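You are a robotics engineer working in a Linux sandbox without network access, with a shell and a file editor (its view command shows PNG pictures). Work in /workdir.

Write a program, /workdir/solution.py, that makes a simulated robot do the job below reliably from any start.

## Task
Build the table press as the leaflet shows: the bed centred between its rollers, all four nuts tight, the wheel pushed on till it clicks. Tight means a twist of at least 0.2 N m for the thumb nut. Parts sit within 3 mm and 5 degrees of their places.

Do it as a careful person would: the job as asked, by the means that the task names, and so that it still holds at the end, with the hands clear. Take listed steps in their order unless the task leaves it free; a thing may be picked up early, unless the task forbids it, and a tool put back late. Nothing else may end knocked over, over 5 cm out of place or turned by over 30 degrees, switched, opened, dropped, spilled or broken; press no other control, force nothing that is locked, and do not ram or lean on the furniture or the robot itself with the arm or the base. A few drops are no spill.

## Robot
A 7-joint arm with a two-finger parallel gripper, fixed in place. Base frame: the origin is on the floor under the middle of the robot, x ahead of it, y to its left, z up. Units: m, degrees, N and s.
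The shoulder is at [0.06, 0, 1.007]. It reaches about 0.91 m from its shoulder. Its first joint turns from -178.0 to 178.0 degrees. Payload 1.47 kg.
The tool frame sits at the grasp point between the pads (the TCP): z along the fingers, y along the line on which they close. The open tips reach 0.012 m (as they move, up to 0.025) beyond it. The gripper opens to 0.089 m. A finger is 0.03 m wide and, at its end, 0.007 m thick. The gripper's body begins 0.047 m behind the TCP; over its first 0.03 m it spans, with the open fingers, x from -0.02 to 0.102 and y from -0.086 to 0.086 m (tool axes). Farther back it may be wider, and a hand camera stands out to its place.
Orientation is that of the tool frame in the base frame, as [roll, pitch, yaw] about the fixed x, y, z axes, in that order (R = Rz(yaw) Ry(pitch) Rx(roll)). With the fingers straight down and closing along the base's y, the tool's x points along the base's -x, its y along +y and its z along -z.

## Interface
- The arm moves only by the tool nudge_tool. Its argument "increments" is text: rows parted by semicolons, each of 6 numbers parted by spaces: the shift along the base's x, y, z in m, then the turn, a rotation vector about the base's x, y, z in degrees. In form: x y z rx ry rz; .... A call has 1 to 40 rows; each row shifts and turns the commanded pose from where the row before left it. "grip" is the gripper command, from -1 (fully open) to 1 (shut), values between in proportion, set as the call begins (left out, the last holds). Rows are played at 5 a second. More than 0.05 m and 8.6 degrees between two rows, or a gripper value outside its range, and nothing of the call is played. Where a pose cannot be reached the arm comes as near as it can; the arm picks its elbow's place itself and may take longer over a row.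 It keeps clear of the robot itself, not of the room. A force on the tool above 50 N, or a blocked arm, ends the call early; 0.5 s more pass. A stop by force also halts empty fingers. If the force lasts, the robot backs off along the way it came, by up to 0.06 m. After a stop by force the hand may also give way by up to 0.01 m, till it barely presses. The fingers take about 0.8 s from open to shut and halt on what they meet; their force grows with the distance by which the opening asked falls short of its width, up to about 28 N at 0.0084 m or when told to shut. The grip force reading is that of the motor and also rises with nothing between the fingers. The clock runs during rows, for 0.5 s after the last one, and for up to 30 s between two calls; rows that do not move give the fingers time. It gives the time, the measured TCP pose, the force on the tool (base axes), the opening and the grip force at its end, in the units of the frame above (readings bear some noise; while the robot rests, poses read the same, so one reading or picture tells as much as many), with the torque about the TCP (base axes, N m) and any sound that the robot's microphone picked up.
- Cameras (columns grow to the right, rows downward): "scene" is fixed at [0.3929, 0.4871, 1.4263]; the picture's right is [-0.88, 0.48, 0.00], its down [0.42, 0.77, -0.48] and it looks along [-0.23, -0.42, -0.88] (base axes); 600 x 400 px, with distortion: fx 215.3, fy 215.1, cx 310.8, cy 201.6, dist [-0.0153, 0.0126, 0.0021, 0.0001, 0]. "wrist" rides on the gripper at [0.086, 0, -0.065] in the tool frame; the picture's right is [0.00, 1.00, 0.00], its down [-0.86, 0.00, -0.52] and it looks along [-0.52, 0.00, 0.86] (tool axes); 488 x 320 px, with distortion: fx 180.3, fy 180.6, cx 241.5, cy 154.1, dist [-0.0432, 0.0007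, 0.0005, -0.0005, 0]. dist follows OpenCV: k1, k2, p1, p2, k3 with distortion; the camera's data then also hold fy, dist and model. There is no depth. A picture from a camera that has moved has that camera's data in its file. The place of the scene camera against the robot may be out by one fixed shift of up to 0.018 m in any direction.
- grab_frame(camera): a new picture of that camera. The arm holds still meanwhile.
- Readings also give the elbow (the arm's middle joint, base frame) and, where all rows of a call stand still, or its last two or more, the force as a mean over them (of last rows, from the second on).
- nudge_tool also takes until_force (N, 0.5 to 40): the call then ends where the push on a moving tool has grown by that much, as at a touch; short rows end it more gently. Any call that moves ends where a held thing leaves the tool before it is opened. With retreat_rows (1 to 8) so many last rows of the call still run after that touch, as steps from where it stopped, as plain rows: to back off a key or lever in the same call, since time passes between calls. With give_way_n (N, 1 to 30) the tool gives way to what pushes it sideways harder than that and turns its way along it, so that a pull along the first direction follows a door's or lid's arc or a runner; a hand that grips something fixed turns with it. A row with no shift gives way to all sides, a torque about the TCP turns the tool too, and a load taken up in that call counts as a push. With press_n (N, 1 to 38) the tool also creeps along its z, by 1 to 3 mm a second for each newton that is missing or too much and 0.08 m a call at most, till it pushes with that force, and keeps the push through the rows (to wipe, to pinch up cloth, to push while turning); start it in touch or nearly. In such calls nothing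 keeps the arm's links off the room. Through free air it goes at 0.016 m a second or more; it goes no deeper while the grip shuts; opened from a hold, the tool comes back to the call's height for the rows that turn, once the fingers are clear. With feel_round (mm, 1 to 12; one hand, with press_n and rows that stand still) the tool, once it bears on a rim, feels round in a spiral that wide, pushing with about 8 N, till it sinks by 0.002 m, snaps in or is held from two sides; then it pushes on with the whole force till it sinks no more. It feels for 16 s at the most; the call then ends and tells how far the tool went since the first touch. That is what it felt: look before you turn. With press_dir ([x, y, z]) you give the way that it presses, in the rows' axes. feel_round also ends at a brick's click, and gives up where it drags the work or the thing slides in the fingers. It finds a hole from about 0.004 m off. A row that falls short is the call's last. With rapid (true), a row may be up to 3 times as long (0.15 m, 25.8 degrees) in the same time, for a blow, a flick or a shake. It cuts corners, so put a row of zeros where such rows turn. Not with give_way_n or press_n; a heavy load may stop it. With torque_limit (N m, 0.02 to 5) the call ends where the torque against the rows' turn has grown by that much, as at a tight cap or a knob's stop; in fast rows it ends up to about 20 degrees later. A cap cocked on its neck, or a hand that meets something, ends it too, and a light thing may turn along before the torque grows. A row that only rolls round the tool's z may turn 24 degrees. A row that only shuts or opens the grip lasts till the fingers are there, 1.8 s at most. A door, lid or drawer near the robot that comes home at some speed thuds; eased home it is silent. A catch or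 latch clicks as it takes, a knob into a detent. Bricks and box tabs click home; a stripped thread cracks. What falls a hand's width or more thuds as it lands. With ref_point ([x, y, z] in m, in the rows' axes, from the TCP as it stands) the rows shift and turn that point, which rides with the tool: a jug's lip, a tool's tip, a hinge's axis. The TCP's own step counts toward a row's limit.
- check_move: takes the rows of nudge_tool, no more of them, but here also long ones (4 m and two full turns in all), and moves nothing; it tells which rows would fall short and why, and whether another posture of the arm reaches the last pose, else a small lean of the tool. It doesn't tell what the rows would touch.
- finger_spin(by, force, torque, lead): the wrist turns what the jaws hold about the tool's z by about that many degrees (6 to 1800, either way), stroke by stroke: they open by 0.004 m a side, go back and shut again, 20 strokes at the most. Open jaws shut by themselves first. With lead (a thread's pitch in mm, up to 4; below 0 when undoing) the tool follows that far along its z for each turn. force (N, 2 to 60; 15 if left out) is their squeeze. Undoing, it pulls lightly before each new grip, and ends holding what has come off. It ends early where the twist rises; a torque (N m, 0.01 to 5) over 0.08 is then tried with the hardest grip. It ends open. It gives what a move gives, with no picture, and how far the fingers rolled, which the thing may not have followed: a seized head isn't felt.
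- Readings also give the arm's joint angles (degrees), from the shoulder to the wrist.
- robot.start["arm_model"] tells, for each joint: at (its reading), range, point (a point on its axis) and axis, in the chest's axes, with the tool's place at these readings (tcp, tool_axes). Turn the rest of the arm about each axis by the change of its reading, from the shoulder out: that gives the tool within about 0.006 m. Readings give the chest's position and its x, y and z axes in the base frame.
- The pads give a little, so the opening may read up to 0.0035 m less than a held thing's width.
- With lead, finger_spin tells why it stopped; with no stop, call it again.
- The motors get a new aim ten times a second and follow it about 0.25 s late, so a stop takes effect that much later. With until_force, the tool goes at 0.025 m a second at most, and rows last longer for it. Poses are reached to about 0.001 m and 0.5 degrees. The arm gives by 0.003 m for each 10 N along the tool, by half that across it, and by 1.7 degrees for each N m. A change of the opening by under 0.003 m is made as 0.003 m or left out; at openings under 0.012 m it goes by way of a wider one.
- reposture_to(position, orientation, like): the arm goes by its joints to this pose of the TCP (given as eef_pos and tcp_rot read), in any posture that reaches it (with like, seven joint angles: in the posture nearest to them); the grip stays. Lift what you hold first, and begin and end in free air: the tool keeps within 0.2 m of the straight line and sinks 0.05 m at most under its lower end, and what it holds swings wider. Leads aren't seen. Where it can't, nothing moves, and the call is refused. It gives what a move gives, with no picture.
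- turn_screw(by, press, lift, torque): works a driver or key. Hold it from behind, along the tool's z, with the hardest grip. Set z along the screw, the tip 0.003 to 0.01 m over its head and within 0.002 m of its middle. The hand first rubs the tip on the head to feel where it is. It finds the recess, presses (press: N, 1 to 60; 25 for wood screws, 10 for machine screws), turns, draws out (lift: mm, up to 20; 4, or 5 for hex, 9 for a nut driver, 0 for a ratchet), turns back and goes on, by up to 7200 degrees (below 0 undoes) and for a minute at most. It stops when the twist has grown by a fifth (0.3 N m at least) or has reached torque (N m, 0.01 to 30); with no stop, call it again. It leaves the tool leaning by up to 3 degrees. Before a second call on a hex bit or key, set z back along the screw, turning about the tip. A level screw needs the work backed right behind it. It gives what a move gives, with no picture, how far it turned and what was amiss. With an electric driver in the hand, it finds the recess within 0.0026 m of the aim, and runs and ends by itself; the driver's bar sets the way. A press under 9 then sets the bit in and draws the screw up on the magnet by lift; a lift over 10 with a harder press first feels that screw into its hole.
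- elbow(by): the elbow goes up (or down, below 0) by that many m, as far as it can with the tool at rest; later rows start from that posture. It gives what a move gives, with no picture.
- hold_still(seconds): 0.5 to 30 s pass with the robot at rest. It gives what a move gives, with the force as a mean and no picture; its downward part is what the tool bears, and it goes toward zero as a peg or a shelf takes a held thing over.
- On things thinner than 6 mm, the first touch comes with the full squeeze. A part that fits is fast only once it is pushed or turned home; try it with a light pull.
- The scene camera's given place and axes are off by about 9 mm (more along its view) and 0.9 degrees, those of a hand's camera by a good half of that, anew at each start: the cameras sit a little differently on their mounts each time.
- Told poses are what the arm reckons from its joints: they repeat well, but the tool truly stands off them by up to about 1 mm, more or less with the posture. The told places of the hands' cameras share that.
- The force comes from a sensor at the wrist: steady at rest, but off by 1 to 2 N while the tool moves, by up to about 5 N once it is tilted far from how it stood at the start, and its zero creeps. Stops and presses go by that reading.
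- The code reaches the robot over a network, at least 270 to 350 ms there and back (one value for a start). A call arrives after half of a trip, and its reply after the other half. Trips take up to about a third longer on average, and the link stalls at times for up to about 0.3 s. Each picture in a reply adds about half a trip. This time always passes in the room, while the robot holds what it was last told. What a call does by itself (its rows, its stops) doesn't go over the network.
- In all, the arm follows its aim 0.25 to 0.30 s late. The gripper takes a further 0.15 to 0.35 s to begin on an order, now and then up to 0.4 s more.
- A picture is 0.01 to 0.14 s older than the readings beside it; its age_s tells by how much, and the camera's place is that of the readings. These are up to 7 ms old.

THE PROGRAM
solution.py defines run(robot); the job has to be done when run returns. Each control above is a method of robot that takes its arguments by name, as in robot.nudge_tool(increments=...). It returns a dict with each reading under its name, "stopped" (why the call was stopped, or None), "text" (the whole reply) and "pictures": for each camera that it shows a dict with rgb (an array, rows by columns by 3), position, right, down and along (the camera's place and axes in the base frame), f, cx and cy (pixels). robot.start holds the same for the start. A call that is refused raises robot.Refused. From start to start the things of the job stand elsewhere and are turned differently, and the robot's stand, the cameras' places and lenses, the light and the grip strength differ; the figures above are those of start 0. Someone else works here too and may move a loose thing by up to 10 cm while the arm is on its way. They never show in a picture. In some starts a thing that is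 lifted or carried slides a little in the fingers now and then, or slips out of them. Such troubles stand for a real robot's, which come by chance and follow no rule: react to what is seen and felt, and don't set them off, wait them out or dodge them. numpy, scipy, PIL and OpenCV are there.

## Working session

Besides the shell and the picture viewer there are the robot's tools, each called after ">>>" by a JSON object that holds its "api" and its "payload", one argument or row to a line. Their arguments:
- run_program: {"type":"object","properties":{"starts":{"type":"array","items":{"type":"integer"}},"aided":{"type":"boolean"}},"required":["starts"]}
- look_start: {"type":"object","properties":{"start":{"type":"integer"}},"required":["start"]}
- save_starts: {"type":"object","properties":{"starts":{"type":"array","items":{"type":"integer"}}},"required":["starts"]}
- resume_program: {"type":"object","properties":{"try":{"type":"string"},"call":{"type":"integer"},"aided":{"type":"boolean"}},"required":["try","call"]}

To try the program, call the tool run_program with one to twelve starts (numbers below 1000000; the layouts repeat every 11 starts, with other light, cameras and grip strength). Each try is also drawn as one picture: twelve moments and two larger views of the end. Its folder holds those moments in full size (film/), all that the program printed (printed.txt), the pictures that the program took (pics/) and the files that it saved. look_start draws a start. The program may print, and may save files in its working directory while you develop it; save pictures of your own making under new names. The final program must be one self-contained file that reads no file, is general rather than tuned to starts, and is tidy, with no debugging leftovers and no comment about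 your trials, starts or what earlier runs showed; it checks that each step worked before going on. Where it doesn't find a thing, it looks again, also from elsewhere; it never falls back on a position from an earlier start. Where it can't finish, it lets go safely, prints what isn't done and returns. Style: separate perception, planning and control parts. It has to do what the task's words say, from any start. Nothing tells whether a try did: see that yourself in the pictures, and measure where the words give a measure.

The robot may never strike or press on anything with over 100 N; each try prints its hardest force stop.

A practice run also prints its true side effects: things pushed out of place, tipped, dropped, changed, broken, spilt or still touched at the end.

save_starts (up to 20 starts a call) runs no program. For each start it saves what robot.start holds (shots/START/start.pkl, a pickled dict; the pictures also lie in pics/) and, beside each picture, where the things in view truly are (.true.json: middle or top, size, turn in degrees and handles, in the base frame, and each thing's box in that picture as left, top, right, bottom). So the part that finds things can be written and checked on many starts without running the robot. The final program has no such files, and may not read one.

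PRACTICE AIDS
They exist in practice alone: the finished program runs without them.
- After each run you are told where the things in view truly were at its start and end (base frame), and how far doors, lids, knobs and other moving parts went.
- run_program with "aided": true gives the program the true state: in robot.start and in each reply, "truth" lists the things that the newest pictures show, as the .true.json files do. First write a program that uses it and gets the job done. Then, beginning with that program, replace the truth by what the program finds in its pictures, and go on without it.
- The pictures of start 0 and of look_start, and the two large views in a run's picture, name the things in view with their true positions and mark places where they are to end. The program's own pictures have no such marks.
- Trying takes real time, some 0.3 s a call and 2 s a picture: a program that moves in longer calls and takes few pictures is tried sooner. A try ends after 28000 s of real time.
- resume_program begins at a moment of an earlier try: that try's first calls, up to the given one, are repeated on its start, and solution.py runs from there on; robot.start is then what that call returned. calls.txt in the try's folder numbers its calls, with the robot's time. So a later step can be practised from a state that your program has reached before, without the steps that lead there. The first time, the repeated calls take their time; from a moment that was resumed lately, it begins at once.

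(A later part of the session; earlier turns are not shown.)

```bash
cd /workdir/dev; cat src/g_control.py; cat hooks.py; cat env.py; cat lg.sh ev.sh ed.py
```

```text
# =============================================================================
# 4. Control
# =============================================================================

GIVE = 0.15 * MM        # per newton across the tool
GIVE_TURNING = 1.7      # degrees per newton metre
TIGHT = 0.35            # N m, with a margin over what the leaflet asks
LEAD = 1.6              # mm by which the hand sinks for each turn of a nut


class Setback(Exception):
    """A move or a check failed; the step may be tried again."""


def tool_pose(reply):
    return pose(Rotation.from_euler('xyz', reply['tcp_rot'], degrees=True).as_matrix(), reply['eef_pos'])


def rows_through(poses):
    steps = (np.r_[b[:3, 3] - a[:3, 3], np.degrees(rotation_vector(b[:3, :3] @ a[:3, :3].T))] for a, b in zip(poses, poses[1:]))
    return '; '.join(' '.join(f'{value:.6f}' for value in step) for step in steps)


def squared(seen, planned):
    """How a thing sits once the pads have squared it: as planned across them, and as it was seen along them."""
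    motion = seen @ inverse(planned)
    return shift((carry(motion, PADS) - PADS) * [1, 0, 1]) @ turn(Y, np.degrees(rotation_vector(motion)[1]), PADS) @ planned


@dataclass(eq=False)
class Load:
    """A thing in the fingers."""
    thing: Thing
    pose: np.ndarray        # in the tool's frame
    width: float

    def __post_init__(self):
        self.expected = self.pose

    def update(self, view, screen=Solids()):
        """Sees how the thing sits now. Small changes count as errors of the view and don't add up."""
        part = self.thing.part
        self.pose = measure_held(part, self.expected, view, screen).pose
        self.thing.pose = view.tool @ self.pose
        off, turned = mismatch(part, self.pose, self.expected)
        if off > 1.3 * MM or turned > 2:
            self.expected = self.pose

    def tool_for(self, where):
        return where @ inverse(self.pose)


class Arm:
    """The robot's controls, with its latest readings."""

    def __init__(self, robot):
        self.robot, self.load, self.dropped = robot, None, None
        self.shut = self.clicked = False
        start = robot.start
        self.read(start)
        chest = pose(np.transpose(start['chest axes']), start['chest position'])
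        self.model = Kinematics(start['arm_model'], chest, self.tool, np.sign(start['pictures']['scene']['position'][1]))
        self.mount = Mount(inverse(self.tool) @ camera_pose(start['pictures']['wrist']))

    def call(self, control, **arguments):
        try:
            return getattr(self.robot, control)(**arguments)
        except self.robot.Refused as refusal:
            raise Setback(f'the robot refused a move ({refusal})') from None

    def read(self, reply):
        self.tool, self.angles = tool_pose(reply), np.array(reply['joint angles'])
        self.force, self.moment = np.array(reply['wrist_force']), np.array(reply['moment'])
        self.opening = round(float(np.clip(reply['gripper_width'], 0, WIDEST)), 4)
        self.stopped = reply['stopped']
        self.clicked |= bool(re.search(r'heard:.*(snap|click)', reply['text']))
        if self.load:
            self.load.thing.pose = self.tool @ self.load.pose

    @property
    def carried(self):
        return self.load.thing.part.shape.solids.at(self.load.pose) if self.load else Solids()

    @property
    def body(self):
        """The hand and its load, in the tool's frame."""
        return hand(self.opening) + self.carried.boxed()

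    def picture(self):
        picture = self.call('grab_frame', camera='wrist')['pictures']['wrist']
        return View(picture, self.mount, self.tool[:3, 3], self.opening, self.carried)

    def play(self, poses, **options):
        """Leads the tool through poses and lets it come to rest. Tells whether it got through without a stop."""
        poses = [self.tool, *(step for a, b in zip([self.tool, *poses], poses) for step in straight(a, b, 0.048, 8.4)), poses[-1]]
        for k in range(0, len(poses) - 1, 40):
            self.read(self.call('nudge_tool', increments=rows_through(poses[k:k + 41]), **options))
            if self.load and self.opening < self.load.width - 3 * MM:
                self.lose_hold()
            if self.stopped:
                return False
        return True

    def lose_hold(self):
        """The fingers have closed further: either the load is gone, or they have it by a thinner place."""
        load, self.load = self.load, None
        self.rest()
        if self.opening < 3 * MM:
            self.dropped = load.thing
            raise Setback(f'the {load.thing.part.name} slipped out of the fingers')
        load.width, self.load = self.opening, load
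        raise Setback(f'the {load.thing.part.name} has shifted in the fingers')

    def go(self, goal, step=0.012, force=12):
        """Goes straight to a pose, unless it meets something."""
        return self.play(straight(self.tool, goal, step), until_force=force)

    def rest(self):
        """Stands still, so that the force reads true."""
        self.play([self.tool] * 3)

    def repose(self, tool):
        """Goes to a pose by the joints, ending with the elbow up."""
        self.read(self.call('reposture_to', position=tool[:3, 3].tolist(), like=self.model.solve(tool)[0][0].tolist(),
                            orientation=Rotation.from_matrix(tool[:3, :3]).as_euler('xyz', degrees=True).tolist()))

    def travel(self, legs, goal):
        """Goes along some legs to a pose, feeling its way where it is down among things."""
        for tools in legs:
            heights = [lowest(self.body, tool) for tool in tools]
            low = min(heights) < CRUISING_HEIGHT - 0.03 and (self.load or heights[-1] < heights[0] + 0.03)
            if not self.play(tools[1:], **({'until_force': 12} if low else {})):
                cramped = 'body' in self.stopped
                self.go(shift(0.03 * Z) @ self.tool, force=25)
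                if cramped:
                    self.repose(shift(0.12 * Z) @ self.tool)
                raise Setback('the hand met something on its way')
            if abs(self.angles[2]) > 40 and heights[-1] > CRUISING_HEIGHT - 0.005:
                with contextlib.suppress(Setback):
                    self.repose(shift(0.04 * Z) @ self.tool)
        if distance(self.tool, goal) > 3 * MM or angle(self.tool, goal) > 1.5:
            self.go(goal)
        if distance(self.tool, goal) > 6 * MM or angle(self.tool, goal) > 3:
            raise Setback('the arm fell short')

    def set_opening(self, opening):
        self.load, self.shut = None, opening == 0
        self.read(self.call('nudge_tool', increments='0 0 0 0 0 0', grip=1 - 2 * opening / WIDEST))

    def grip(self, thing, hold, grasp):
        """Shuts the fingers on a thing, and checks by their opening that they have it."""
        seen = inverse(self.tool) @ thing.pose
        self.set_opening(0)
        self.rest()
        slack = 3 * MM if hold.exact else 12 * MM
        if not hold.width - 3 * MM - slack < self.opening < hold.width + slack:
            raise Setback(f'the fingers missed the {thing.part.name}')
        self.load = Load(thing, squared(seen, inverse(grasp)), self.opening)

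    def give_way(self, way, free_force, free_moment):
        """Yields to what pushes the tool across a way, or twists it."""
        self.rest()
        force, moment = self.force - free_force, self.moment - free_moment
        force = force - way * (force @ way)
        self.play([twist(np.r_[GIVE * force, np.radians(GIVE_TURNING) * moment], self.tool[:3, 3]) @ self.tool])

    def slide_to(self, wanted):
        """Slides the load, which rests on something level, to a pose."""
        for _ in range(4):
            where = self.load.thing.pose
            off, yaw = (wanted - where)[:3, 3] * [1, 1, 0], wrap(heading(wanted[:3, 0]) - heading(where[:3, 0]))
            if np.linalg.norm(off) < 0.4 * MM or not self.go(shift(off) @ turn(Z, yaw, where[:3, 3]) @ self.tool, 1 * MM, 20):
                break

    def relax(self):
        """Takes back a level push, so that nothing springs when the fingers open."""
        self.rest()
        if np.linalg.norm(self.force[:2]) > 3:
            self.play([shift(GIVE * self.force * [1, 1, 0]) @ self.tool])

    def feel_for_gap(self, way, shifts):
        """From a touch on a rim, taps round about. Tells whether the load sank in somewhere."""
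        touch = self.tool
        for offset in shifts:
            above = shift(1.5 * MM * way + offset) @ touch
            self.play([shift((above[:3, 3] - self.tool[:3, 3]) @ way * way) @ self.tool, above])
            self.go(shift(-4.5 * MM * way) @ above, 0.8 * MM, 3)
            if (touch[:3, 3] - self.tool[:3, 3]) @ way > 2 * MM:
                return True
        return False

    def spin(self, degrees):
        """Turns the nut between the fingers, following it along its thread. Tells whether it came tight."""
        self.load, self.shut = None, False
        self.read(self.call('finger_spin', by=degrees, force=15, torque=TIGHT, lead=LEAD * np.sign(degrees)))
        return 'torque' in (self.stopped or '')


# ---- DEV HOOKS ----
import pickle, time, traceback, json, os
np.set_printoptions(precision=2, suppress=True, linewidth=200)
CFG = json.load(open('/workdir/dev/cfg.json'))
LOGF = open('log.txt', 'w'); NCALL = [0]; VIEWS = []; T0 = time.time(); JOB = [None]; CPU0 = time.process_time()
ALLP = [LEAFLET, BASE, BOARD, BED, FRAME, WHEEL, FELTED_ROLLER, BARE_ROLLER, BAR, NUT, BLOCK]
def L(*a): print('[%d]' % NCALL[0], *a, file=LOGF, flush=True)
def dpose(a, b):
    return np.r_[(b[:3, 3] - a[:3, 3]) @ a[:3, :3] * 1e3, np.degrees(rotation_vector(a[:3, :3].T @ b[:3, :3]))].round(2)
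TRUTH = []
def truth_of(t):
    c = [x for x in TRUTH if x['name'].split()[-1] == t.part.name.split()[-1] and 'centre' in x]
    if not c: return ''
    x = min(c, key=lambda x: np.linalg.norm(x['centre'] - t.middle))
    return 'TRUE d%s tilt %s' % (((x['centre'] - t.middle) * 1e3).round().astype(int), x.get('tilt'))
class Spy:
    def __init__(s, r): s.r, s.start, s.Refused = r, r.start, r.Refused
    def __getattr__(s, n):
        def f(**k):
            out = getattr(s.r, n)(**k); NCALL[0] += 1
            if n == 'grab_frame' and out.get('truth'): TRUTH[:] = out['truth']
            if n != 'grab_frame':
                rows = k.get('increments', '').count(';') + 1
                extra = [l for l in out['text'].split('\n') if not l.startswith(('time', 'eef_pos', 'tcp_rot', 'wrist_force', 'moment', 'gripper_', 'joint', 'elbow', 'chest'))]
                L('  .', n[:5], rows, {a: (round(b, 3) if isinstance(b, float) else b) for a, b in k.items() if a not in ('increments', 'position', 'orientation', 'like')}, 't%.0f' % out['time'],
                  (np.array(out['eef_pos']) * 1e3).round(1), 'F', np.array(out['wrist_force']), 'M', np.array(out['moment']), 'w%.1f' % (out['gripper_width'] * 1e3), 'j3 %.0f j7 %.0f' % (out['joint angles'][2], out['joint angles'][6]), ' | '.join(extra))
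            return out
        return f
def wrap_(owner, name, after=None, before=None):
    g = globals(); f = getattr(owner, name) if owner else g[name]
    def w(*a, **k):
        pre = before(*a, **k) if before else None
        r = f(*a, **k)
        if after: after(r, pre, *a, **k)
        return r
    setattr(owner, name, w) if owner else g.__setitem__(name, w)
def things_(room): return [(ALLP.index(t.part), t.pose.copy(), t.score) for t in room.things]
def onpic(v, pre, arm):
    v.index = len(VIEWS); j = JOB[0]
    VIEWS.append(dict(call=NCALL[0], pos=arm.tool[:3, 3].copy(), opening=arm.opening, load=arm.load and (ALLP.index(arm.load.thing.part), arm.load.pose.copy()),
                      mount=(arm.mount.told, arm.mount.place.copy(), arm.mount.neutral), things=j.room and things_(j.room)))
wrap_(Arm, 'picture', onpic)
def ix(views): return 'v' + ','.join(str(v.index) for v in views)
EVENTS = []
def ev(kind, views, items): EVENTS.append((kind, [v.index for v in views], [(ALLP.index(p), T.copy()) for p, T in items]))
wrap_(None, 'recognise', lambda r, pre, t, vs, room, *a: (L('recognise', t.part.name, r, ix(vs), 'score %.2f' % (t.score - 1), 'at', t.middle * 1e3, 'up', t.pose[2, :3], 'moved', (t.middle - pre) * 1e3, truth_of(t)), ev('rec', vs, [(t.part, t.pose)])), lambda t, *a: t.middle)
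wrap_(None, 'still_there', lambda r, pre, t, v, room: (L('still_there', ix([v]), None if r is None else dpose(t.pose, r)), ev('still', [v], [(t.part, t.pose if r is None else r)])))
wrap_(None, 'measure_held', lambda r, pre, p, e, v, scr: (L('held', ix([v]), 'sup %.2f n %d' % (r.support, r.count), 'SLID' if r.play[0] > 1 else '', 'd', (carry(r.pose, p.shape.middle) - carry(e, p.shape.middle)) * 1e3, np.degrees(rotation_vector(r.pose[:3, :3] @ e[:3, :3].T))), ev('held', [v], [(p, v.tool @ r.pose)])))
wrap_(Press, 'follow', lambda r, pre, p, vs, room: (L('follow', ix(vs), r, dpose(pre, p.base.pose), 'z %.1f' % (p.base.pose[2, 3] * 1e3)), ev('follow', vs, [(t.part, t.pose) for t in p.things])), lambda p, *a: p.base.pose.copy())
def rel_(p, seat): return (carry(inverse(p.base.pose), p.fitted[seat].middle) - carry(seat.place, seat.part.shape.middle)) * 1e3
wrap_(Press, 'refine', lambda r, pre, p, seat, vs, room, play: (L('refine', seat.part.name, ix(vs), 'sup %.2f' % r, 'off', pre, '->', rel_(p, seat), 'ang %.1f' % p.misfit(seat)[2]), ev('refine', vs, [(seat.part, p.fitted[seat].pose)])), lambda p, seat, *a: rel_(p, seat))
wrap_(None, 'calibrate', lambda r, pre, b, vs, s: L('calibrate', 'sup %.2f' % r, ix(vs), dpose(vs[0].mount.told, vs[0].mount.place), b.pose[:3, 3] * 1e3, heading(b.pose[:3, 0])))
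wrap_(None, 'take_stock', lambda r, pre, room, vs: L('stock', r, ' | '.join('%s %.2f %s' % (t.part.name.split()[-1], t.score, (t.middle[:2] * 1e3).round().astype(int)) for t in room.things)))
def onplan(r, pre, arm, room, thing, *a):
    t, final = r
    L('plan', thing.part.name, 'final' if final else 'STAGED', t and 'cost %.1f w%.0f tip %s lean %.0f/%.0f' % (t.cost, t.hold.width * 1e3, (carry(t.grasp, [0, 0, tip_reach(t.hold.width)]) * 1e3).round(), *[angle_of((T @ t.grasp)[:3, 2], -Z) for T in (t.source, t.target)]), '%.1fs' % (time.time() - pre))
wrap_(None, 'plan_fetch', onplan, lambda *a: time.time())
wrap_(Arm, 'feel_for_gap', lambda r, pre, arm, way, sh: L('FELT', r, 'after', (NCALL[0] - pre[1]) // 2, 'taps; shift in tool', dpose(pre[0], arm.tool)[:3]), lambda arm, *a: (arm.tool, NCALL[0]))
wrap_(Arm, 'give_way', before=lambda *a: L('BINDS'))
wrap_(Job, 'slide_in', lambda r, pre, j, seat, goal, *a: L('slid in', r, seat.part.name, 'end off goal (base axes)', (j.arm.tool[:3, 3] - goal[:3, 3]) @ j.press.base.pose[:3, :3] * 1e3, 'ang %.1f' % angle(goal, j.arm.tool)))
wrap_(Job, 'search_for', lambda r, pre, j, p: L('SEARCHED', p.name, '->', r.part.name, r.middle * 1e3, 'up', r.pose[2, :3], 'score %.2f' % (r.score - 1), truth_of(r)))
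wrap_(None, 'sightings', lambda r, pre, p, vs, spot, rad, room: L('sightings', ix(vs[-5:]), spot * 1e3, rad, ' | '.join('%.2f %s' % (t.score, (t.middle * 1e3).round().astype(int)) for t in r[:5])))
def _free(j):
    e = __import__('sys').exc_info()[1]
    if not isinstance(e, Setback): L('Error', traceback.format_exc())
wrap_(Job, 'free_hand', before=_free)
_si = Setback.__init__
def _init(self, *a): L('SETBACK', *a); _si(self, *a)
Setback.__init__ = _init
class Halt(BaseException): pass
class Skip(BaseException): pass
def snap(j, step, seat=None):
    if seat is None: return L('=== ' + step.__name__)
    k = SEATS.index(seat); L('=== seat', k, seat.part.name, 'real %.0fs cpu %.0fs' % (time.time() - T0, time.process_time() - CPU0))
    if j.arm.load is None and not os.path.exists('state%d.pkl' % k):
        m, K = j.arm.mount, j.arm.model
        pickle.dump(dict(call=NCALL[0], mount=vars(m), model=vars(K), room=(j.room.cells, j.room.bare, vars(j.room.clutter)), things=things_(j.room),
                         fitted={SEATS.index(s): j.room.things.index(t) for s, t in j.press.fitted.items()}), open('state%d.pkl' % k, 'wb'))
    if k >= CFG.get('stop', 99): raise Halt()
    if CFG.get('skipnuts') and seat.part is NUT: raise Skip()
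wrap_(Job, 'persist', before=snap)
wrap_(Job, 'secure', lambda r, pre, j, seat, g: L('SEATED', seat.part.name, rel_(j.press, seat).round(1), 'ang %.1f' % j.press.misfit(seat)[2]))
wrap_(Job, 'centre_bed', before=lambda j, t: L('NOTE bed', rel_(j.press, BED_SEAT).round(1)))
wrap_(None, 'plan_elbow_room', lambda r, pre, a, room, p, *x: r and L('NOTE drag', dpose(p.base.pose, r[-1])))
wrap_(Press, 'find_again', lambda r, pre, p, vs, room: L('NOTE find_again', r, ix(vs), dpose(pre, p.base.pose)), lambda p, *a: p.base.pose.copy())
wrap_(None, 'plan_carry', lambda r, pre, *a: L('carry', len(r[0])) if r else L('NOTE carried high'))
DROP = dict(pending=False, budget=None, rng=None)
if CFG.get('drops'):
    TRIES = 4
    def _arm_drop(legs, pre, *a):
        if DROP['pending'] and legs and JOB[0].arm.load:
            DROP['budget'] = DROP['rng'].uniform(0.03, 0.97) * sum(distance(p, q) for leg in legs for p, q in zip(leg, leg[1:])); DROP['pending'] = False
    wrap_(None, 'plan_route', _arm_drop); wrap_(None, 'plan_carry', _arm_drop)
    _play = Arm.play
    def play(self, poses, **o):
        if DROP['budget'] is None or not self.load: return _play(self, poses, **o)
        cum = np.cumsum([distance(p, q) for p, q in zip([self.tool, *poses], poses)])
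        if cum[-1] < DROP['budget']:
            DROP['budget'] -= cum[-1]; return _play(self, poses, **o)
        k = int(np.argmax(cum >= DROP['budget'])); DROP['budget'] = None
        if k: _play(self, poses[:k])
        rest = [self.tool, *poses[k:k + 3]]; rest = [rest[0], *(s for p, q in zip(rest, rest[1:]) for s in straight(p, q, 0.048, 8.4))]
        L('NOTE DROP', self.load.thing.part.name, 'at', (self.load.thing.middle * 1e3).round(), 'in base', (carry(inverse(JOB[0].press.base.pose), self.load.thing.middle) * 1e3).round())
        self.read(self.call('nudge_tool', increments=rows_through(rest), grip=1 - 2 * min(self.load.width + 0.007, WIDEST) / WIDEST))
        self.read(self.call('nudge_tool', increments='0 0 0 0 0 0', grip=1))
        if self.opening < self.load.width - 3 * MM: self.lose_hold()
        return _play(self, poses[k + 2:] or poses[-1:], **o)
    Arm.play = play
    def tighten(self, seat):
        self.arm.spin(400); self.let_go(); self.press.fitted[seat].pose = self.press.target(seat); self.sound(seat)
    Job.tighten = tighten
    _home = Press.is_home
    Press.is_home = lambda p, seat: seat.part is NUT or _home(p, seat)
    def build(self):
        DROP['rng'] = np.random.default_rng(CFG['drops'] + int(abs(self.arm.angles).sum() * 1000))
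        if self.press is None: self.persist(self.survey)
        for seat in SEATS[len(self.done):]:
            k = SEATS.index(seat)
            if any(c not in self.press.fitted for c in seat.carriers): continue
            DROP['pending'], DROP['budget'] = DROP['rng'].random() < CFG.get('odds', {}).get(str(k), 1), None
            try: self.persist(self.fit, seat); self.done.append(seat)
            except Setback: L('NOTE GAVE UP', k, seat.part.name); print('GAVE UP', k); self.press.fitted.pop(seat, None); self.arm.dropped = None
        DROP['pending'] = False
        if BED_SEAT in self.press.fitted: self.persist(self.finish)
    Job.build = build
def restore(robot, f):
    s = pickle.load(open(f, 'rb')); NCALL[0] = s['call']
    a = Arm.__new__(Arm); a.robot, a.load, a.dropped, a.clicked, a.shut = robot, None, None, False, False
    a.model = Kinematics.__new__(Kinematics); vars(a.model).update(s['model']); a.model.limits[0] = np.minimum(a.model.limits[0], MAST_BEARING); a.mount = Mount(np.eye(4)); vars(a.mount).update(s['mount'])
    a.read(robot.start if 'eef_pos' in robot.start else robot.hold_still(seconds=0.5))
    keep = Arm.__init__; Arm.__init__ = lambda self, r: vars(self).update(vars(a)); j = Job(robot); Arm.__init__ = keep
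    j.room = Room.__new__(Room); j.room.cells, j.room.bare, cl = s['room']; j.room.clutter = Solids(**cl) if isinstance(cl, dict) else Solids(); j.room.inland = inland(j.room.bare); j.room.things = [Thing(ALLP[k], T, c) for k, T, c in s['things']]
    j.press = Press(j.room.all(BASE)[0]); j.press.fitted = {SEATS[k]: j.room.things[i] for k, i in s['fitted'].items()}; j.done = list(j.press.fitted)
    return j
def run(robot):
    robot = Spy(robot)
    j = JOB[0] = restore(robot, CFG['resume']) if CFG.get('resume') else Job(robot)
    try:
        if CFG.get('exec'): exec(open(CFG['exec']).read(), dict(globals(), j=j, arm=j.arm, robot=robot))
        else:
            try: j.build()
            except Skip: j.done = SEATS[:13]; j.build()
            print('BUILT')
    except Halt: pass
    except Exception as e:
        L('Error', traceback.format_exc()); print('EXC', repr(e)[:200])
    L('end real %.0fs cpu %.0fs rss %d MB' % (time.time() - T0, time.process_time() - CPU0, __import__('resource').getrusage(0).ru_maxrss // 1024))
    pickle.dump((VIEWS, EVENTS), open('views.pkl', 'wb'))
import glob,os
os.environ.setdefault('OMP_NUM_THREADS','1'); os.environ.setdefault('OPENBLAS_NUM_THREADS','1')
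for f in sorted(glob.glob('/workdir/dev/src/*.py'))+['/workdir/dev/dbg.py']: exec(compile(open(f).read(),f,'exec'))
cv2.setNumThreads(1)
NAMES={'press base':BASE,'side frame':FRAME,'bare roller':BARE_ROLLER,'felted roller':FELTED_ROLLER,'press bed':BED,'bearing block':BLOCK,'bridge bar':BAR,'thumb nut':NUT,'star wheel':WHEEL,'roller board':BOARD,'frame board':BOARD,'press leaflet':LEAFLET}
def oldview(p,m,w=WIDEST): return View(p,m,(camera_pose(p)@inverse(m.told))[:3,3],w)
def survey_set(s):
    m=Mount(told_mount(startof(s))); V=[oldview(loadpic(f),m) for f in wristfiles(f'009_start{s}')]
    return m,V,[t for t in json.load(open(f'/workdir/runs/009_start{s}/truth.json')) if t['name'] in NAMES]
PARTS={p.name:p for p in NAMES.values()}
def room_of(s):
    m,V,th=survey_set(s); m.place,m.neutral,bench,L=pickle.load(open(f'/workdir/dev/room{s}.pkl','rb'))
    K=Room(V[1:10]); K.things=[Thing(PARTS[n],T) for n,T in L]; return m,V,th,K
ALLP = [LEAFLET, BASE, BOARD, BED, FRAME, WHEEL, FELTED_ROLLER, BARE_ROLLER, BAR, NUT, BLOCK]
def part_of(k): return ALLP[k] if isinstance(k,int) else Part('clutter',Shape([box(*(np.array(k[:2])*2e3),(0,70))],spacing=20),{})
class Run:
    def __init__(s,name):
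        s.dir=glob.glob(f'/workdir/runs/{name}*')[0]; s.meta,s.events=pickle.load(open(s.dir+'/views.pkl','rb'))
        s.files=sorted(glob.glob(s.dir+'/pics/*wrist.png'),key=lambda f:int(os.path.basename(f).split('_')[0]))[-len(s.meta):]
    def view(s,i,mount=None):
        d=s.meta[i]
        if mount is None: mount=Mount(d['mount'][0]); mount.place=d['mount'][1].copy(); mount.neutral=d['mount'][2]
        v=View(loadpic(s.files[i]),mount,d['pos'],d['opening'],ALLP[d['load'][0]].shape.solids.at(d['load'][1]) if d['load'] else Solids()); v.index=i; return v
    def room(s,i):
        K=Room.__new__(Room); K.clutter=Solids(); K.things=[Thing(part_of(k),T,c) for k,T,c in s.meta[i]['things']]
        st=sorted(glob.glob(s.dir+'/state*.pkl'))
        if st: K.cells,K.bare,cl=pickle.load(open(st[0],'rb'))['room']; K.inland=inland(K.bare); K.clutter=Solids(**cl) if isinstance(cl,dict) else Solids()
        return K
    def show(s,idx,kinds=None,size=380,cols=4):
        ims=[]
        for i in idx:
            es=[e for e in s.events if i in e[1] and (not kinds or e[0] in kinds)]
            order={'held':0,'refine':1,'rec':0,'still':0,'follow':2}; es.sort(key=lambda e:order[e[0]])
            items=[(ALLP[k].shape,T) for e in es for k,T in e[2]] or [(BASE.shape,shift(9,9,9))]
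            ims.append(overlay(s.view(i),items,size,label=f'v{i} '+(es[0][0] if es else '')))
        sheet(ims,cols=min(cols,len(ims)))
def arm_of(s):
    st=startof(s); return Kinematics(st['arm_model'],pose(np.transpose(st['chest axes']),st['chest position']),pose(Rotation.from_euler('xyz',st['tcp_rot'],degrees=True).as_matrix(),st['eef_pos']),np.sign(st['pictures']['scene']['position'][1]))
def true_room(s):
    m,V,th,K=room_of(s); K.things=[x for x in K.things if x.part not in (BLOCK,NUT)]
    for t in th:
        if t['name']=='bearing block': K.things.append(Thing(BLOCK,shift(t['centre'])@turn(Z,t['yaw'])@turn(X,t['tilt'])@shift(0,0,-0.011)))
        if t['name']=='thumb nut': K.things.append(Thing(NUT,shift(t['centre'])@shift(0,0,-0.007)))
    return m,K
def built(K,n):
    P=Press(K.all(BASE)[0])
    for seat in SEATS[:n]:
        x=min((t for t in K.all(seat.part) if t not in P.things),key=lambda t:np.linalg.norm(t.middle-P.base.middle)); x.pose=P.target(seat); P.fitted[seat]=x
    return P
def tinfo(arm,t):
    if t is None: return 'NONE'
    q,a=arm.solve([t.source@t.grasp,t.target@t.grasp])
    return 'c%.1f w%.0f %s lean %.0f/%.0f j4 %.0f/%.0f j5 %.0f/%.0f j6 %.0f/%.0f j7 %.0f/%.0f'%(t.cost,t.hold.width*1e3,(carry(t.grasp,[0,0,tip_reach(t.hold.width)])*1e3).round().astype(int),*[angle_of((T@t.grasp)[:3,2],-Z) for T in (t.source,t.target)],*q[:,3:].T.ravel())
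def state(run,k):
    R=Run(run); s=pickle.load(open(R.dir+'/state%d.pkl'%k,'rb')); arm=Kinematics.__new__(Kinematics); vars(arm).update(s['model'])
    K=Room.__new__(Room); K.cells,K.bare,cl=s['room']; K.inland=inland(K.bare); K.clutter=Solids(**cl) if isinstance(cl,dict) else Solids(); K.things=[Thing(part_of(k),T,c) for k,T,c in s['things']]
    P=Press(K.all(BASE)[0]); P.fitted={SEATS[k]:K.things[i] for k,i in s['fitted'].items()}; m=Mount(np.eye(4)); vars(m).update(s['mount']); return R,arm,K,P,m
#!/bin/bash
# lg.sh RUN [from] [to] [mode]: b=brief, m=medium, c=calls, a=all
f=/workdir/runs/$1/log.txt
awk -F'[][]' -v a=${2:-0} -v b=${3:-99999} '/^\[/{ok=($2>=a&&$2<=b)} ok' $f | sed 's/the force on the tool changed by as much as was asked.*/TOUCH/; s/mean force:/mf/; s/until_force/uf/' | case ${4:-b} in
 b) grep -E '===|SETBACK|FELT|BINDS|SEARCHED|SLID|SEATED|STAGED|False|finge|click|sound|Error|end real|NOTE' ;;
 m) grep -v -e '  \. nudge' -e '  \. repos' -e '^  ' ;;
 c) grep '  \. ' ;;
 a) cat ;;
esac | cut -c1-${5:-170}
#!/bin/bash
# ev.sh RUN [from] [to]: drop events
awk -F'[][]' -v a=${2:-0} -v b=${3:-99999} '/^\[/{ok=($2>=a&&$2<=b)} ok' /workdir/runs/$1/log.txt | grep -E 'DROP|SETBACK|SEARCHED|STAGED|GAVE|Error|SEATED' | grep -v -e 'slipped out' -e 'press is not' -e 'fell short' -e refused -e 'tries in' | python3 -c "
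import sys,re
out=[]
for l in sys.stdin:
    l=re.sub(r'SEARCHED .* -> ','FOUND ',l.strip()).replace('NOTE ','')
    l=re.sub(r'(\d{2,})\.\d*',r'\1',l); l=re.sub(r'\s+',' ',l).replace('[ ','[').replace(' ]',']').replace('.]',']').replace('. ',' ')
    for a in ('side ','bearing ','bridge ','thumb ','star ','the ','plan '): l=l.replace(a,'')
    if 'SEATED' in l: l='OK '+l.split()[2]
    out.append(re.sub(r' tip \[[^]]*\]','',l))
print(' ; '.join(out))"
def sub(f,a,b,n=1):
    f='/workdir/dev/'+(f if '.' in f else __import__('glob').glob('/workdir/dev/src/'+f+'*.py')[0][len('/workdir/dev/'):])
    s=open(f).read(); assert s.count(a)>=1,(f,a[:80]); assert n==0 or s.count(a)==1,('many',f,a[:80]); open(f,'w').write(s.replace(a,b))
```

```bash
cd /workdir/dev; cat src/c_camera.py src/e_find.py; sed -n 262,292p src/f_plan.py; cat dbg.py
```

```text
# =============================================================================
# 2. Perception
# =============================================================================


BENCH_TONE = np.array([-0.1, -0.13, 0.05])

# A colour is a range of brightness and a stretch of tints (log red/green, log green/blue) with a tolerance.
COLOURS = {
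    'any': ((-9, 9), (-1, -1), (1, 1), 9),
    'bench': ((-0.7, 0.6), (-0.14, 0.045), (-0.11, 0.06), 0.03),
    'grey': ((-0.3, 0.4), (-0.04, -0.07), (-0.03, -0.055), 0.03),
    'black': ((-3.0, -0.45), (-0.03, -0.07), (0.02, -0.01), 0.045),
    'steel': ((-0.3, 1.5), (-0.04, -0.09), (0.02, 0.03), 0.035),
    'felt': ((0.35, 1.5), (-0.01, 0.015), (0.04, 0.08), 0.03),
    'white': ((0.25, 1.5), (0.0, -0.02), (0.01, 0.01), 0.04),
    'wood': ((-0.6, 0.8), (0.12, 0.19), (0.16, 0.26), 0.05),
    'label': ((-0.8, 0.9), (0.06, 0.12), (0.3, 0.8), 0.07),
    'brown': ((-0.8, 0.7), (0.09, -0.04), (0.4, 0.12), 0.04),
    'brass': ((-1.3, 1.0), (0.16, 0.5), (0.27, 0.95), 0.08),
    'green': ((-1.3, 0.6), (-0.42, 0.22), (-0.62, 0.32), 0.08),
    'red': ((-1.2, 0.6), (0.75, 0.08), (1.15, 0.18), 0.14),
}


class Mount:
    """The wrist camera: its place on the hand, as told and as calibrated, and its white balance."""

    def __init__(self, told):
        self.told, self.place = told, told.copy()
        self.neutral = np.zeros(3)

    def balance(self, views):
        """Takes the brightest things as white at first, then settles on the tint and brightness of the bench top."""
        tones = np.concatenate([view.tones[:view.size[1] // 2:3, ::3].reshape(-1, 3) for view in views])
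        high, top = np.percentile(tones[:, 0], [95, 99.5])
        self.neutral = np.median(tones[(tones[:, 0] > high) & (tones[:, 0] < top)], axis=0)
        for tolerance in (0.06, 0.04, 0.03):
            bench = tones[np.linalg.norm((tones - self.neutral - BENCH_TONE)[:, 1:], axis=1) < tolerance]
            if len(bench) > 500:
                self.neutral = np.median(bench, axis=0) - BENCH_TONE


def camera_pose(picture):
    axes = Rotation.from_matrix(np.c_[picture['right'], picture['down'], picture['along']])
    return pose(axes.as_matrix(), picture['position'])


class View:
    """One picture of the wrist camera, with the hand and its load as they stood."""

    def __init__(self, picture, mount, position, opening, load=Solids()):
        self.mount = mount
        self.tool = pose((camera_pose(picture) @ inverse(mount.told))[:3, :3], position)
        self.hand, self.load = hand_in_view(opening).at(self.tool), load.at(self.tool)
        self.focal = np.array([picture['f'], picture['fy']])
        self.centre = np.array([picture['cx'], picture['cy']])
        self.distortion = np.array(picture['dist'], float)
        self.rgb = np.asarray(picture['rgb'], np.float32)
        self.size = np.array(self.rgb.shape[1::-1])
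        tone = cv2.GaussianBlur(self.rgb, (0, 0), 0.6)
        red, green, blue = np.moveaxis(np.log(tone + 40), -1, 0)
        self.contrast = np.dstack([(red + 2 * green + blue) / 4, 1.5 * (red - green), green - blue])
        red, green, blue = np.moveaxis(np.log(tone + 8), -1, 0)
        self.tones = np.dstack([(red + green + blue) / 3, red - green, green - blue])
        self._fields = {}

    def likeness(self, colour, pixels):
        """How well (0 to 1) some pixels match a colour."""
        (dark, bright), start, end, tolerance = COLOURS[colour]
        tones = sample(self.tones, pixels) - self.mount.neutral
        tint, stretch = tones[..., 1:] - start, np.subtract(end, start)
        off = tint - np.clip(tint @ stretch / (stretch @ stretch), 0, 1)[..., None] * stretch
        shade = tones[..., 0] - np.clip(tones[..., 0], dark, bright)
        return np.exp(-0.5 * ((off * off).sum(-1) / tolerance ** 2 + (shade / 0.12) ** 2))

    def past_hand(self, pixels):
        """Which pixels lie in the picture and look past the fingers."""
        if 'hand' not in self._fields:
            grid = np.stack(np.meshgrid(*(np.arange(0, n + 4, 4) for n in self.size)), -1)
            hidden = (self.hand + self.load).grown(2 * MM).hide(self.eye + 0.3 * self.rays(grid), self.eye)
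            self._fields['hand'] = hidden.reshape(grid.shape[:2]).astype(np.float32)
        return self.inside(pixels) & (sample(self._fields['hand'], pixels / 4) < 0.1)

    def edge_field(self, blur):
        """Edge directions as doubled angles, so that clutter cancels out, smeared by `blur` pixels."""
        if 0 not in self._fields:
            gx, gy = (cv2.Sobel(self.contrast, -1, k, 1 - k, scale=1 / 8) for k in (1, 0))
            doubled = np.dstack([(gx * gx - gy * gy).sum(-1), 2 * (gx * gy).sum(-1)])
            self._fields[0] = doubled / (np.linalg.norm(doubled, axis=-1, keepdims=True) + 0.035 ** 2)
        level = max(1, round(blur))
        if level not in self._fields:
            self._fields[level] = cv2.GaussianBlur(self._fields[0], (0, 0), 0.8 * level) * (1 + 0.25 * level)
        return self._fields[level]

    @property
    def camera(self):
        return self.tool @ self.mount.place

    @property
    def eye(self):
        return self.camera[:3, 3]

    def project(self, points):
        local = carry(inverse(self.camera), points)
        flat = local[..., :2] / np.maximum(local[..., 2:], 1e-4)
        x, y = flat[..., 0], flat[..., 1]
        k1, k2, p1, p2, _ = self.distortion
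        r2 = np.minimum(x * x + y * y, 4)
        bent = flat * (1 + k1 * r2 + k2 * r2 * r2)[..., None]
        bent += np.stack([2 * p1 * x * y + p2 * (r2 + 2 * np.minimum(x * x, 4)),
                          2 * p2 * x * y + p1 * (r2 + 2 * np.minimum(y * y, 4))], -1).clip(-0.05, 0.05)
        return bent * self.focal + self.centre

    def rays(self, pixels):
        matrix = np.array([[self.focal[0], 0, self.centre[0]], [0, self.focal[1], self.centre[1]], [0, 0, 1]])
        flat = cv2.undistortPoints(np.array(pixels, float).reshape(-1, 1, 2), matrix, self.distortion)[:, 0]
        return unit(np.c_[flat, np.ones(len(flat))]) @ self.camera[:3, :3].T

    def inside(self, pixels, margin=3):
        return ((pixels >= margin) & (pixels <= self.size - 1 - margin)).all(-1)


def sample(image, pixels):
    """The image's values at any array of (column, row) places."""
    flat = np.asarray(pixels, np.float32).reshape(-1, 2)
    padded = np.resize(flat, (len(flat) // 1024 + 1, 1024, 2))
    values = cv2.remap(image, padded[..., 0], padded[..., 1], cv2.INTER_LINEAR, borderMode=cv2.BORDER_REPLICATE)
    return values.reshape(-1, *image.shape[2:])[:len(flat)].reshape(pixels.shape[:-1] + image.shape[2:])


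def edges_across(view, pixels, normals, reach):
    """The three strongest edges across each line element: offsets in pixels, and strengths."""
    steps = np.arange(-reach - 1, reach + 1.01, 0.5)
    places = pixels[:, None] + steps[:, None] * normals[:, None]
    along = normals[:, None, ::-1] * [-1, 1]
    left, middle, right = (sample(view.contrast, places + k * along) for k in (-1, 0, 1))
    profile = (left + middle + right) / 3
    across = np.linalg.norm(profile[:, 2:] - profile[:, :-2], axis=-1)
    slanted = np.linalg.norm(right - left, axis=-1)[:, 1:-1] / 2
    before, here, after = across[:, :-2], across[:, 1:-1], across[:, 2:]
    strength = np.where((here > before) & (here >= after), np.maximum(here - slanted[:, 1:-1], 0), 0)
    offset = steps[2:-2] + 0.25 * (after - before) / np.maximum(2 * here - before - after, 1e-9)
    best = np.argsort(-strength, axis=1)[:, :3]
    return np.take_along_axis(offset, best, 1).clip(-reach, reach), np.take_along_axis(strength, best, 1)


# ---- finding parts by colour ----

CELL = 0.004
FARTHEST = 0.98


@dataclass(eq=False)
class Thing:
    """A part in the room."""
    part: Part
    pose: np.ndarray
    score: float = 0.0

    @property
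    def solids(self):
        return self.part.shape.solids.at(self.pose)

    @property
    def middle(self):
        return carry(self.pose, self.part.shape.middle)


def solids_of(things):
    return joined(thing.solids for thing in things)


def grid_round(spot, radius):
    steps = np.arange(-radius, radius + CELL, CELL)
    return np.stack(np.meshgrid(spot[0] + steps, spot[1] + steps), -1)


def at_height(grid, height):
    """The places of a grid, in one row, at a height over the bench."""
    return np.c_[grid.reshape(-1, 2), np.full(grid[..., 0].size, BENCH_HEIGHT + height)]


def colour_map(views, colour, cells, screen, doubt=0.3):
    """For places in the room, how far the views that show them agree on a colour."""
    total, count = np.zeros(len(cells)), np.zeros(len(cells))
    for view in views:
        pixels = view.project(cells)
        seen = np.flatnonzero(view.past_hand(pixels))
        seen = seen[~screen.hide(cells[seen], view.eye)]
        total[seen] += view.likeness(colour, pixels[seen])
        count[seen] += 1
    return total / (count + doubt)


def inland(bare):
    """How far each cell lies inside the outline of the bare ones, or below zero outside it."""
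    top = cv2.fillConvexPoly(np.zeros(bare.shape, np.uint8), cv2.convexHull(np.argwhere(bare)[:, ::-1].astype(np.int32)), 1)
    return CELL * (ndimage.distance_transform_edt(top) - ndimage.distance_transform_edt(1 - top))


class Room:
    """The bench top as the views show it, and the things found on it."""

    def __init__(self, views):
        self.things, self.clutter, self.cells = [], Solids(), grid_round((0, 0), FARTHEST)
        agreed = colour_map(views, 'bench', at_height(self.cells, 0), Solids()).reshape(self.cells.shape[:2])
        top = cv2.morphologyEx((agreed > 0.3).astype(np.uint8), cv2.MORPH_OPEN, np.ones((5, 5)))
        labels = cv2.connectedComponents(cv2.dilate(top, np.ones((17, 17))))[1]
        self.bare = (top > 0) & (labels == np.bincount(labels[top > 0], minlength=1).argmax())
        self.inland = inland(self.bare)

    def all(self, *parts):
        return [thing for thing in self.things if thing.part in parts]

    def solids(self, *without):
        """Everything but some things or kinds of part."""
        return self.clutter + solids_of(thing for thing in self.things if thing not in without and thing.part not in without)

    def holds_twin(self, thing, *without):
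        """Whether something of a thing's looks is already known to be in its very place."""
        return any(np.linalg.norm(other.middle - thing.middle) < min(0.6 * thing.part.shape.radius, 0.014)
                   or thing.solids.gaps(other.solids).min() < -8 * MM
                   for other in self.all(*look_alikes(thing.part)) if other not in without)

    def inside_edge(self, spots):
        """How far inside the bench's edge some spots lie."""
        return ndimage.map_coordinates(self.inland, (spots[..., 1::-1].reshape(-1, 2).T + FARTHEST) / CELL, order=1, cval=-1)


def colour_response(part, views, grid, room, up):
    """For each place of a grid, how well a patch of the part's colour there has the part's outline."""
    swatches = [part.swatches[part.colour].at(lying) for lying in lying_poses(part, [up])]
    level = swatches[0].centre[:, 2].max()
    cells = at_height(grid, np.mean(part.heights) + level - BENCH_HEIGHT)
    agreed = colour_map(views, part.colour, cells, solids_of(room.all(LEAFLET))).astype(np.float32)
    some = np.flatnonzero(agreed > 0.05)
    taken = room.solids(BOARD).grown(2 * MM) + solids_of(room.all(LEAFLET)).grown(12 * MM)
    agreed[some[taken.contain(cells[some])]] = 0
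    scale = max(1, part.shape.radius / 0.08) * MM
    near = grid_round((0, 0), CELL * round((part.shape.radius + 12 * scale) / CELL))
    flat = at_height(near, level - BENCH_HEIGHT)
    responses = []
    for swatch in swatches:
        inner, gap, rim = (swatch.grown(by * scale).contain(flat) for by in (1, 5, 12))
        kernel = inner / inner.sum() - (rim & ~gap) / (rim & ~gap).sum()
        responses.append(cv2.filter2D(agreed.reshape(grid.shape[:2]), -1, kernel.reshape(near.shape[:2])))
    return np.max(responses, axis=0)


def colour_spots(part, views, spot, radius, room, ups):
    """Likely places of a part on the bench within a radius of a spot, best first, with their likelihoods."""
    grid = grid_round(spot, radius + part.shape.radius)
    best = np.max([colour_response(part, views, grid, room, up) for up in ups], axis=0)
    best[np.linalg.norm(grid - spot[:2], axis=-1) > radius] = 0
    while best.max() > 0.1:
        place = grid.reshape(-1, 2)[best.argmax()]
        if part is LEAFLET or (room.inside_edge(place)[0] > -0.015 and np.linalg.norm(place) < FARTHEST):
            yield place, float(best.max())
        best[np.linalg.norm(grid - place, axis=-1) < max(0.02, 0.4 * part.shape.radius)] = 0


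def lattice(solids, share):
    """Three by three by three points in each solid, out to a share of its size."""
    steps = np.array(list(itertools.product((-share, 0, share), repeat=3)))
    return (solids.centre[:, None] + (steps * solids.half[:, None]) @ np.swapaxes(solids.axes, 1, 2)).reshape(-1, 3)


def colour_share(part, where, views, screen):
    """How well (0 to 1) the views show the part's colours where it would have them."""
    shares = []
    for colour, swatch in part.swatches.items():
        points, values = lattice(swatch.at(where), 0.55), []
        for view in views:
            pixels = view.project(points)
            seen = view.past_hand(pixels) & ~screen.hide(points, view.eye)
            values.extend(view.likeness(colour, pixels[seen]))
        shares.append(np.sum(values) / (len(values) + 2))
    return float(np.mean(shares))


def views_of(point, views, screen, most=4):
    """The nearest views that show a point."""
    point = np.reshape(point, (1, 3))
    good = [view for view in views if view.past_hand(view.project(point))[0] and not screen.hide(point, view.eye)[0]]
    return sorted(good, key=lambda view: np.linalg.norm(view.eye - point))[:most]


def best_match(part, views, spot, window, screen, ups=None, keep=3):
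    """The part at the pose near a spot that best explains the views' edges and colours."""
    found = [Thing(part, shift(spot[0], spot[1], BENCH_HEIGHT))]
    for guess in search(part, views, spot, window, screen, ups, keep):
        body, = fit([Body(part.shape, guess)], views, screen, (5, 3.5, 2.5))
        found.append(Thing(part, body.pose, body.support * np.sqrt(colour_share(part, body.pose, views, screen))))
    return max(found, key=lambda thing: thing.score)


def find(parts, count, views, spot, radius, room, any_way_up=False):
    """Up to `count` new things, each one of some like-coloured kinds of part, within a radius of a spot."""
    ups = {part: part.ups if any_way_up else part.ups[:part.usual_ups] for part in parts}
    first, screen, found = parts[0], room.solids(BOARD), []
    for place, likelihood in itertools.islice(colour_spots(first, views, spot, radius, room, ups[first]), count + 4):
        if len(found) >= count and likelihood < 0.5 * found[count - 1].score:
            break
        near = views_of(np.r_[place, first.heights[-1] + 0.01], views, solids_of(room.all(LEAFLET)))
        window = max(0.01, 0.25 * first.shape.radius)
        for part in parts if len(near) > 1 else ():
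            thing = best_match(part, near, place, window, screen, ups[part])
            if thing.score > 0.2 and (part is BOARD or thing.solids.gaps(screen).min() > -7 * MM):
                thing.score = (thing.score + likelihood) / 2
                found.append(thing)
        found.sort(key=lambda thing: -thing.score)
        found = [thing for k, thing in enumerate(found) if not any(
            np.linalg.norm(thing.middle - other.middle) < 0.8 * thing.part.shape.radius for other in found[:k])]
    return found[:count]


class ColourCloud:
    """How far the views agree on a colour, all through the free space over a stretch of the bench."""

    def __init__(self, colour, views, spot, radius, screen):
        across, up = np.arange(-radius, radius, CELL), np.arange(-CELL, 0.18, CELL)
        grid = np.stack(np.meshgrid(spot[0] + across, spot[1] + across, BENCH_HEIGHT + CELL / 2 + up, indexing='ij'), -1)
        self.cells, self.values = grid.reshape(-1, 3), np.zeros(grid[..., 0].size)
        some = np.flatnonzero((colour_map(views, colour, self.cells, Solids()) > 0.2) & (self.cells[:, 2] > BENCH_HEIGHT))
        self.values[some] = colour_map(views, colour, self.cells[some], screen.grown(1.5 * MM), 1) ** 2
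        self.field = ndimage.gaussian_filter(self.values.reshape(grid.shape[:3]), 0.6)

    def at(self, points):
        return ndimage.map_coordinates(self.field, np.moveaxis((points - self.cells[0]) / CELL, -1, 0), order=1)


def fill_colours(part, views, spot, radius, screen, count=2500):
    """Poses, any way up and at any height, in which a part fills out its colours round a spot; the best first."""
    random, patches = np.random.default_rng(0), []
    for colour, swatch in part.swatches.items():
        shell = lattice(swatch.grown(8 * MM), 1)
        shell = random.permutation(shell[~swatch.grown(6 * MM).contain(shell)])[:26]
        inner = random.permutation(lattice(swatch, 0.7))[:40]
        patches.append((ColourCloud(colour, views, spot, radius + part.shape.radius, screen), inner, shell))

    def merits(turns, places):
        def mean(cloud, points):
            return cloud.at(places[:, None] + (points - part.shape.middle) @ turns.inv().as_matrix()).mean(1)
        return sum(mean(cloud, inner) - 0.7 * mean(cloud, shell) for cloud, inner, shell in patches)

    cloud = patches[0][0]
    odds = cloud.values ** 2 * (np.linalg.norm(cloud.cells[:, :2] - spot[:2], axis=1) < radius)
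    if odds.max() < 0.02:
        return []
    turns, places = Rotation.from_quat(random.normal(size=(count, 4))), random.choice(cloud.cells, count, p=odds / odds.sum())
    best = merits(turns, places)
    for scale in np.geomspace(0.4, 0.04, 70):
        new_turns = Rotation.from_rotvec(scale * random.normal(size=(count, 3))) * turns
        new_places = places + 0.6 * scale * part.shape.radius * random.normal(size=(count, 3))
        new = merits(new_turns, new_places)
        better = np.flatnonzero(new > best - 0.015)
        if len(better):
            turns[better], places[better], best[better] = new_turns[better], new_places[better], new[better]
    return [pose(turns[k].as_matrix(), places[k]) @ shift(-part.shape.middle) for k in np.argsort(-best) if best[k] > 0.3 * best.max()]


def search_tumbled(part, views, spot, radius, screen, keep):
    """The likeliest poses of a part that may lie anyhow, and on anything, within a radius of a spot."""
    offsets = 1.2 * fineness(part) * np.array(list(itertools.product(range(-2, 3), repeat=3)))
    poses = distinct(part, fill_colours(part, views, spot, radius, screen), 500, max(12, np.degrees(7 * MM / part.shape.radius)))
    return best_outlined(part, poses, offsets, views, screen, keep)


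def search_level(part, views, middle, screen):
    """The likeliest poses of a part that lies level, at whatever height, with its middle near a point."""
    offsets = 1.2 * fineness(part) * np.array(list(itertools.product(range(-4, 5), repeat=3)))
    poses = [shift(middle - carry(lying, part.shape.middle)) @ lying for lying in lying_poses(part)]
    return best_outlined(part, poses, offsets, views, screen, len(part.ups) + 2)
    hold: Hold
    tools: np.ndarray
    shallow: np.ndarray         # a cost for a short bite
    lever: np.ndarray           # from the middle of the contact to the middle of the part
    span: np.ndarray            # of the contact

    def shallowest(self):
        """The grasp in the middle of the family, with the shortest bite."""
        axes = self.tools[0, :3, :3]
        places = self.tools[:, :3, 3] @ axes
        return pose(axes, axes @ [*places[:, :2].mean(0), places[:, 2].min()])


def opened(width, gap=4 * MM):
    return round(min(width + 2 * gap, WIDEST), 4)


def going_in(tools):
    """Poses along the hand's straight way in to each of some grasps."""
    return np.array([tools @ shift(0, 0, -back) for back in (0, 0.012, 0.03, BACK_OFF)])


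@functools.lru_cache(None)
def grasp_families(part):
    families, own = [], part.shape.solids.boxed()
    for hold, side, slant in itertools.product(part.holds, SIDES, np.arange(0, 360, 7.5 if part in (WHEEL, BLOCK) else 15)):
        ahead = turn(hold.axis, slant)[:3, :3] @ (X if hold.axis[2] else -Z)
        axes = np.c_[np.cross(side * hold.axis, ahead), side * hold.axis, ahead]
        spots = np.vstack([centre + list(itertools.product(*(spread(h, 1.5 * MM) for h in half * (hold.axis < 1))))
                           for centre, half in zip(hold.patch.centre, hold.patch.half)]) @ axes
import glob,json,sys,os,time,pickle
np.set_printoptions(precision=4,suppress=True,linewidth=170)
def loadpic(f):
    d=json.load(open(f.replace('.png','.json'))); d['rgb']=cv2.imread(f)[:,:,::-1].copy(); return d
def wristfiles(run): return sorted(glob.glob(glob.glob(f'/workdir/runs/{run}')[0]+'/pics/*wrist.png'))
def startof(s): return pickle.load(open(f'/workdir/shots/{s%11}/start.pkl','rb'))
def told_mount(start):
    return inverse(pose(Rotation.from_euler('xyz',start['tcp_rot'],degrees=True).as_matrix(),start['eef_pos']))@camera_pose(start['pictures']['wrist'])
def overlay(view,items,size=400,focus=None,label=''):
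    pts=[]
    for shape,T in items:
        p=shape.seen_lines(carry(inverse(T),view.eye))[0]; pts.append(view.project(carry(T,p)))
    u=pts[0] if focus is None else focus; u=u[view.inside(u,0)]
    if len(u)==0: u=np.array([[0,0],[487,319.]])
    c=(u.min(0)+u.max(0))/2; w=(u.max(0)-u.min(0)).max()*1.15+12; s=size/w
    M=np.array([[s,0,size/2-s*c[0]],[0,s,size/2-s*c[1]]])
    im=cv2.warpAffine((255*(view.rgb/255)**0.7).astype(np.uint8)[:,:,::-1],M,(size,size),flags=cv2.INTER_CUBIC)
    for k,u in enumerate(pts):
        for q in u@M[:,:2].T+M[:,2]:
            if np.abs(q).max()<2000: cv2.circle(im,(int(q[0]*8),int(q[1]*8)),8,[(255,0,255),(255,255,0),(0,255,255)][min(k,2)],-1,cv2.LINE_AA,3)
    cv2.putText(im,label,(4,16),0,0.5,(0,255,255),1); return im
def sheet(ims,name='a',cols=4):
    ims=list(ims)
    while len(ims)%cols: ims.append(ims[0]*0)
    cv2.imwrite(f'/workdir/pics/{name}.png',np.vstack([np.hstack(ims[i:i+cols]) for i in range(0,len(ims),cols)]))
```

```bash
cd /workdir; ls runs | tail -30; ls runs/024_start2 | head -30; ls runs/024_start2/pics | wc -l; ls runs/024_start2/pics | sort -n | tail -5; ls runs/024_start2/pics | sort -n | head -5; df -h /workdir | tail -1; nproc; free -g
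```

```text
019_start4
019_start5
019_start6
019_start7
019_start8
019_start9
020_start0
021_start2
022_start22
022_start23
022_start24
022_start25
022_start28
022_start32
023_start0
023_start1
023_start24
023_start3
023_start4
023_start5
023_start6
023_start7
024_start10
024_start2
024_start22
024_start23
024_start25
024_start28
024_start8
024_start9
calls.txt
film
film.png
log.txt
pics
printed.txt
solution.py
state0.pkl
state1.pkl
state10.pkl
state11.pkl
state12.pkl
state13.pkl
state2.pkl
state3.pkl
state4.pkl
state5.pkl
state6.pkl
state7.pkl
state8.pkl
state9.pkl
views.pkl
856
1914_wrist.png
1925_wrist.json
1925_wrist.png
1927_wrist.json
1927_wrist.png
000_scene.json
000_scene.png
000_wrist.json
000_wrist.png
004_wrist.json
/dev/vda        252G  5.3G   76G   7% /
2
               total        used        free      shared  buff/cache   available
Mem:               3           0           3           0           0           3
Swap:              0           0           0
```

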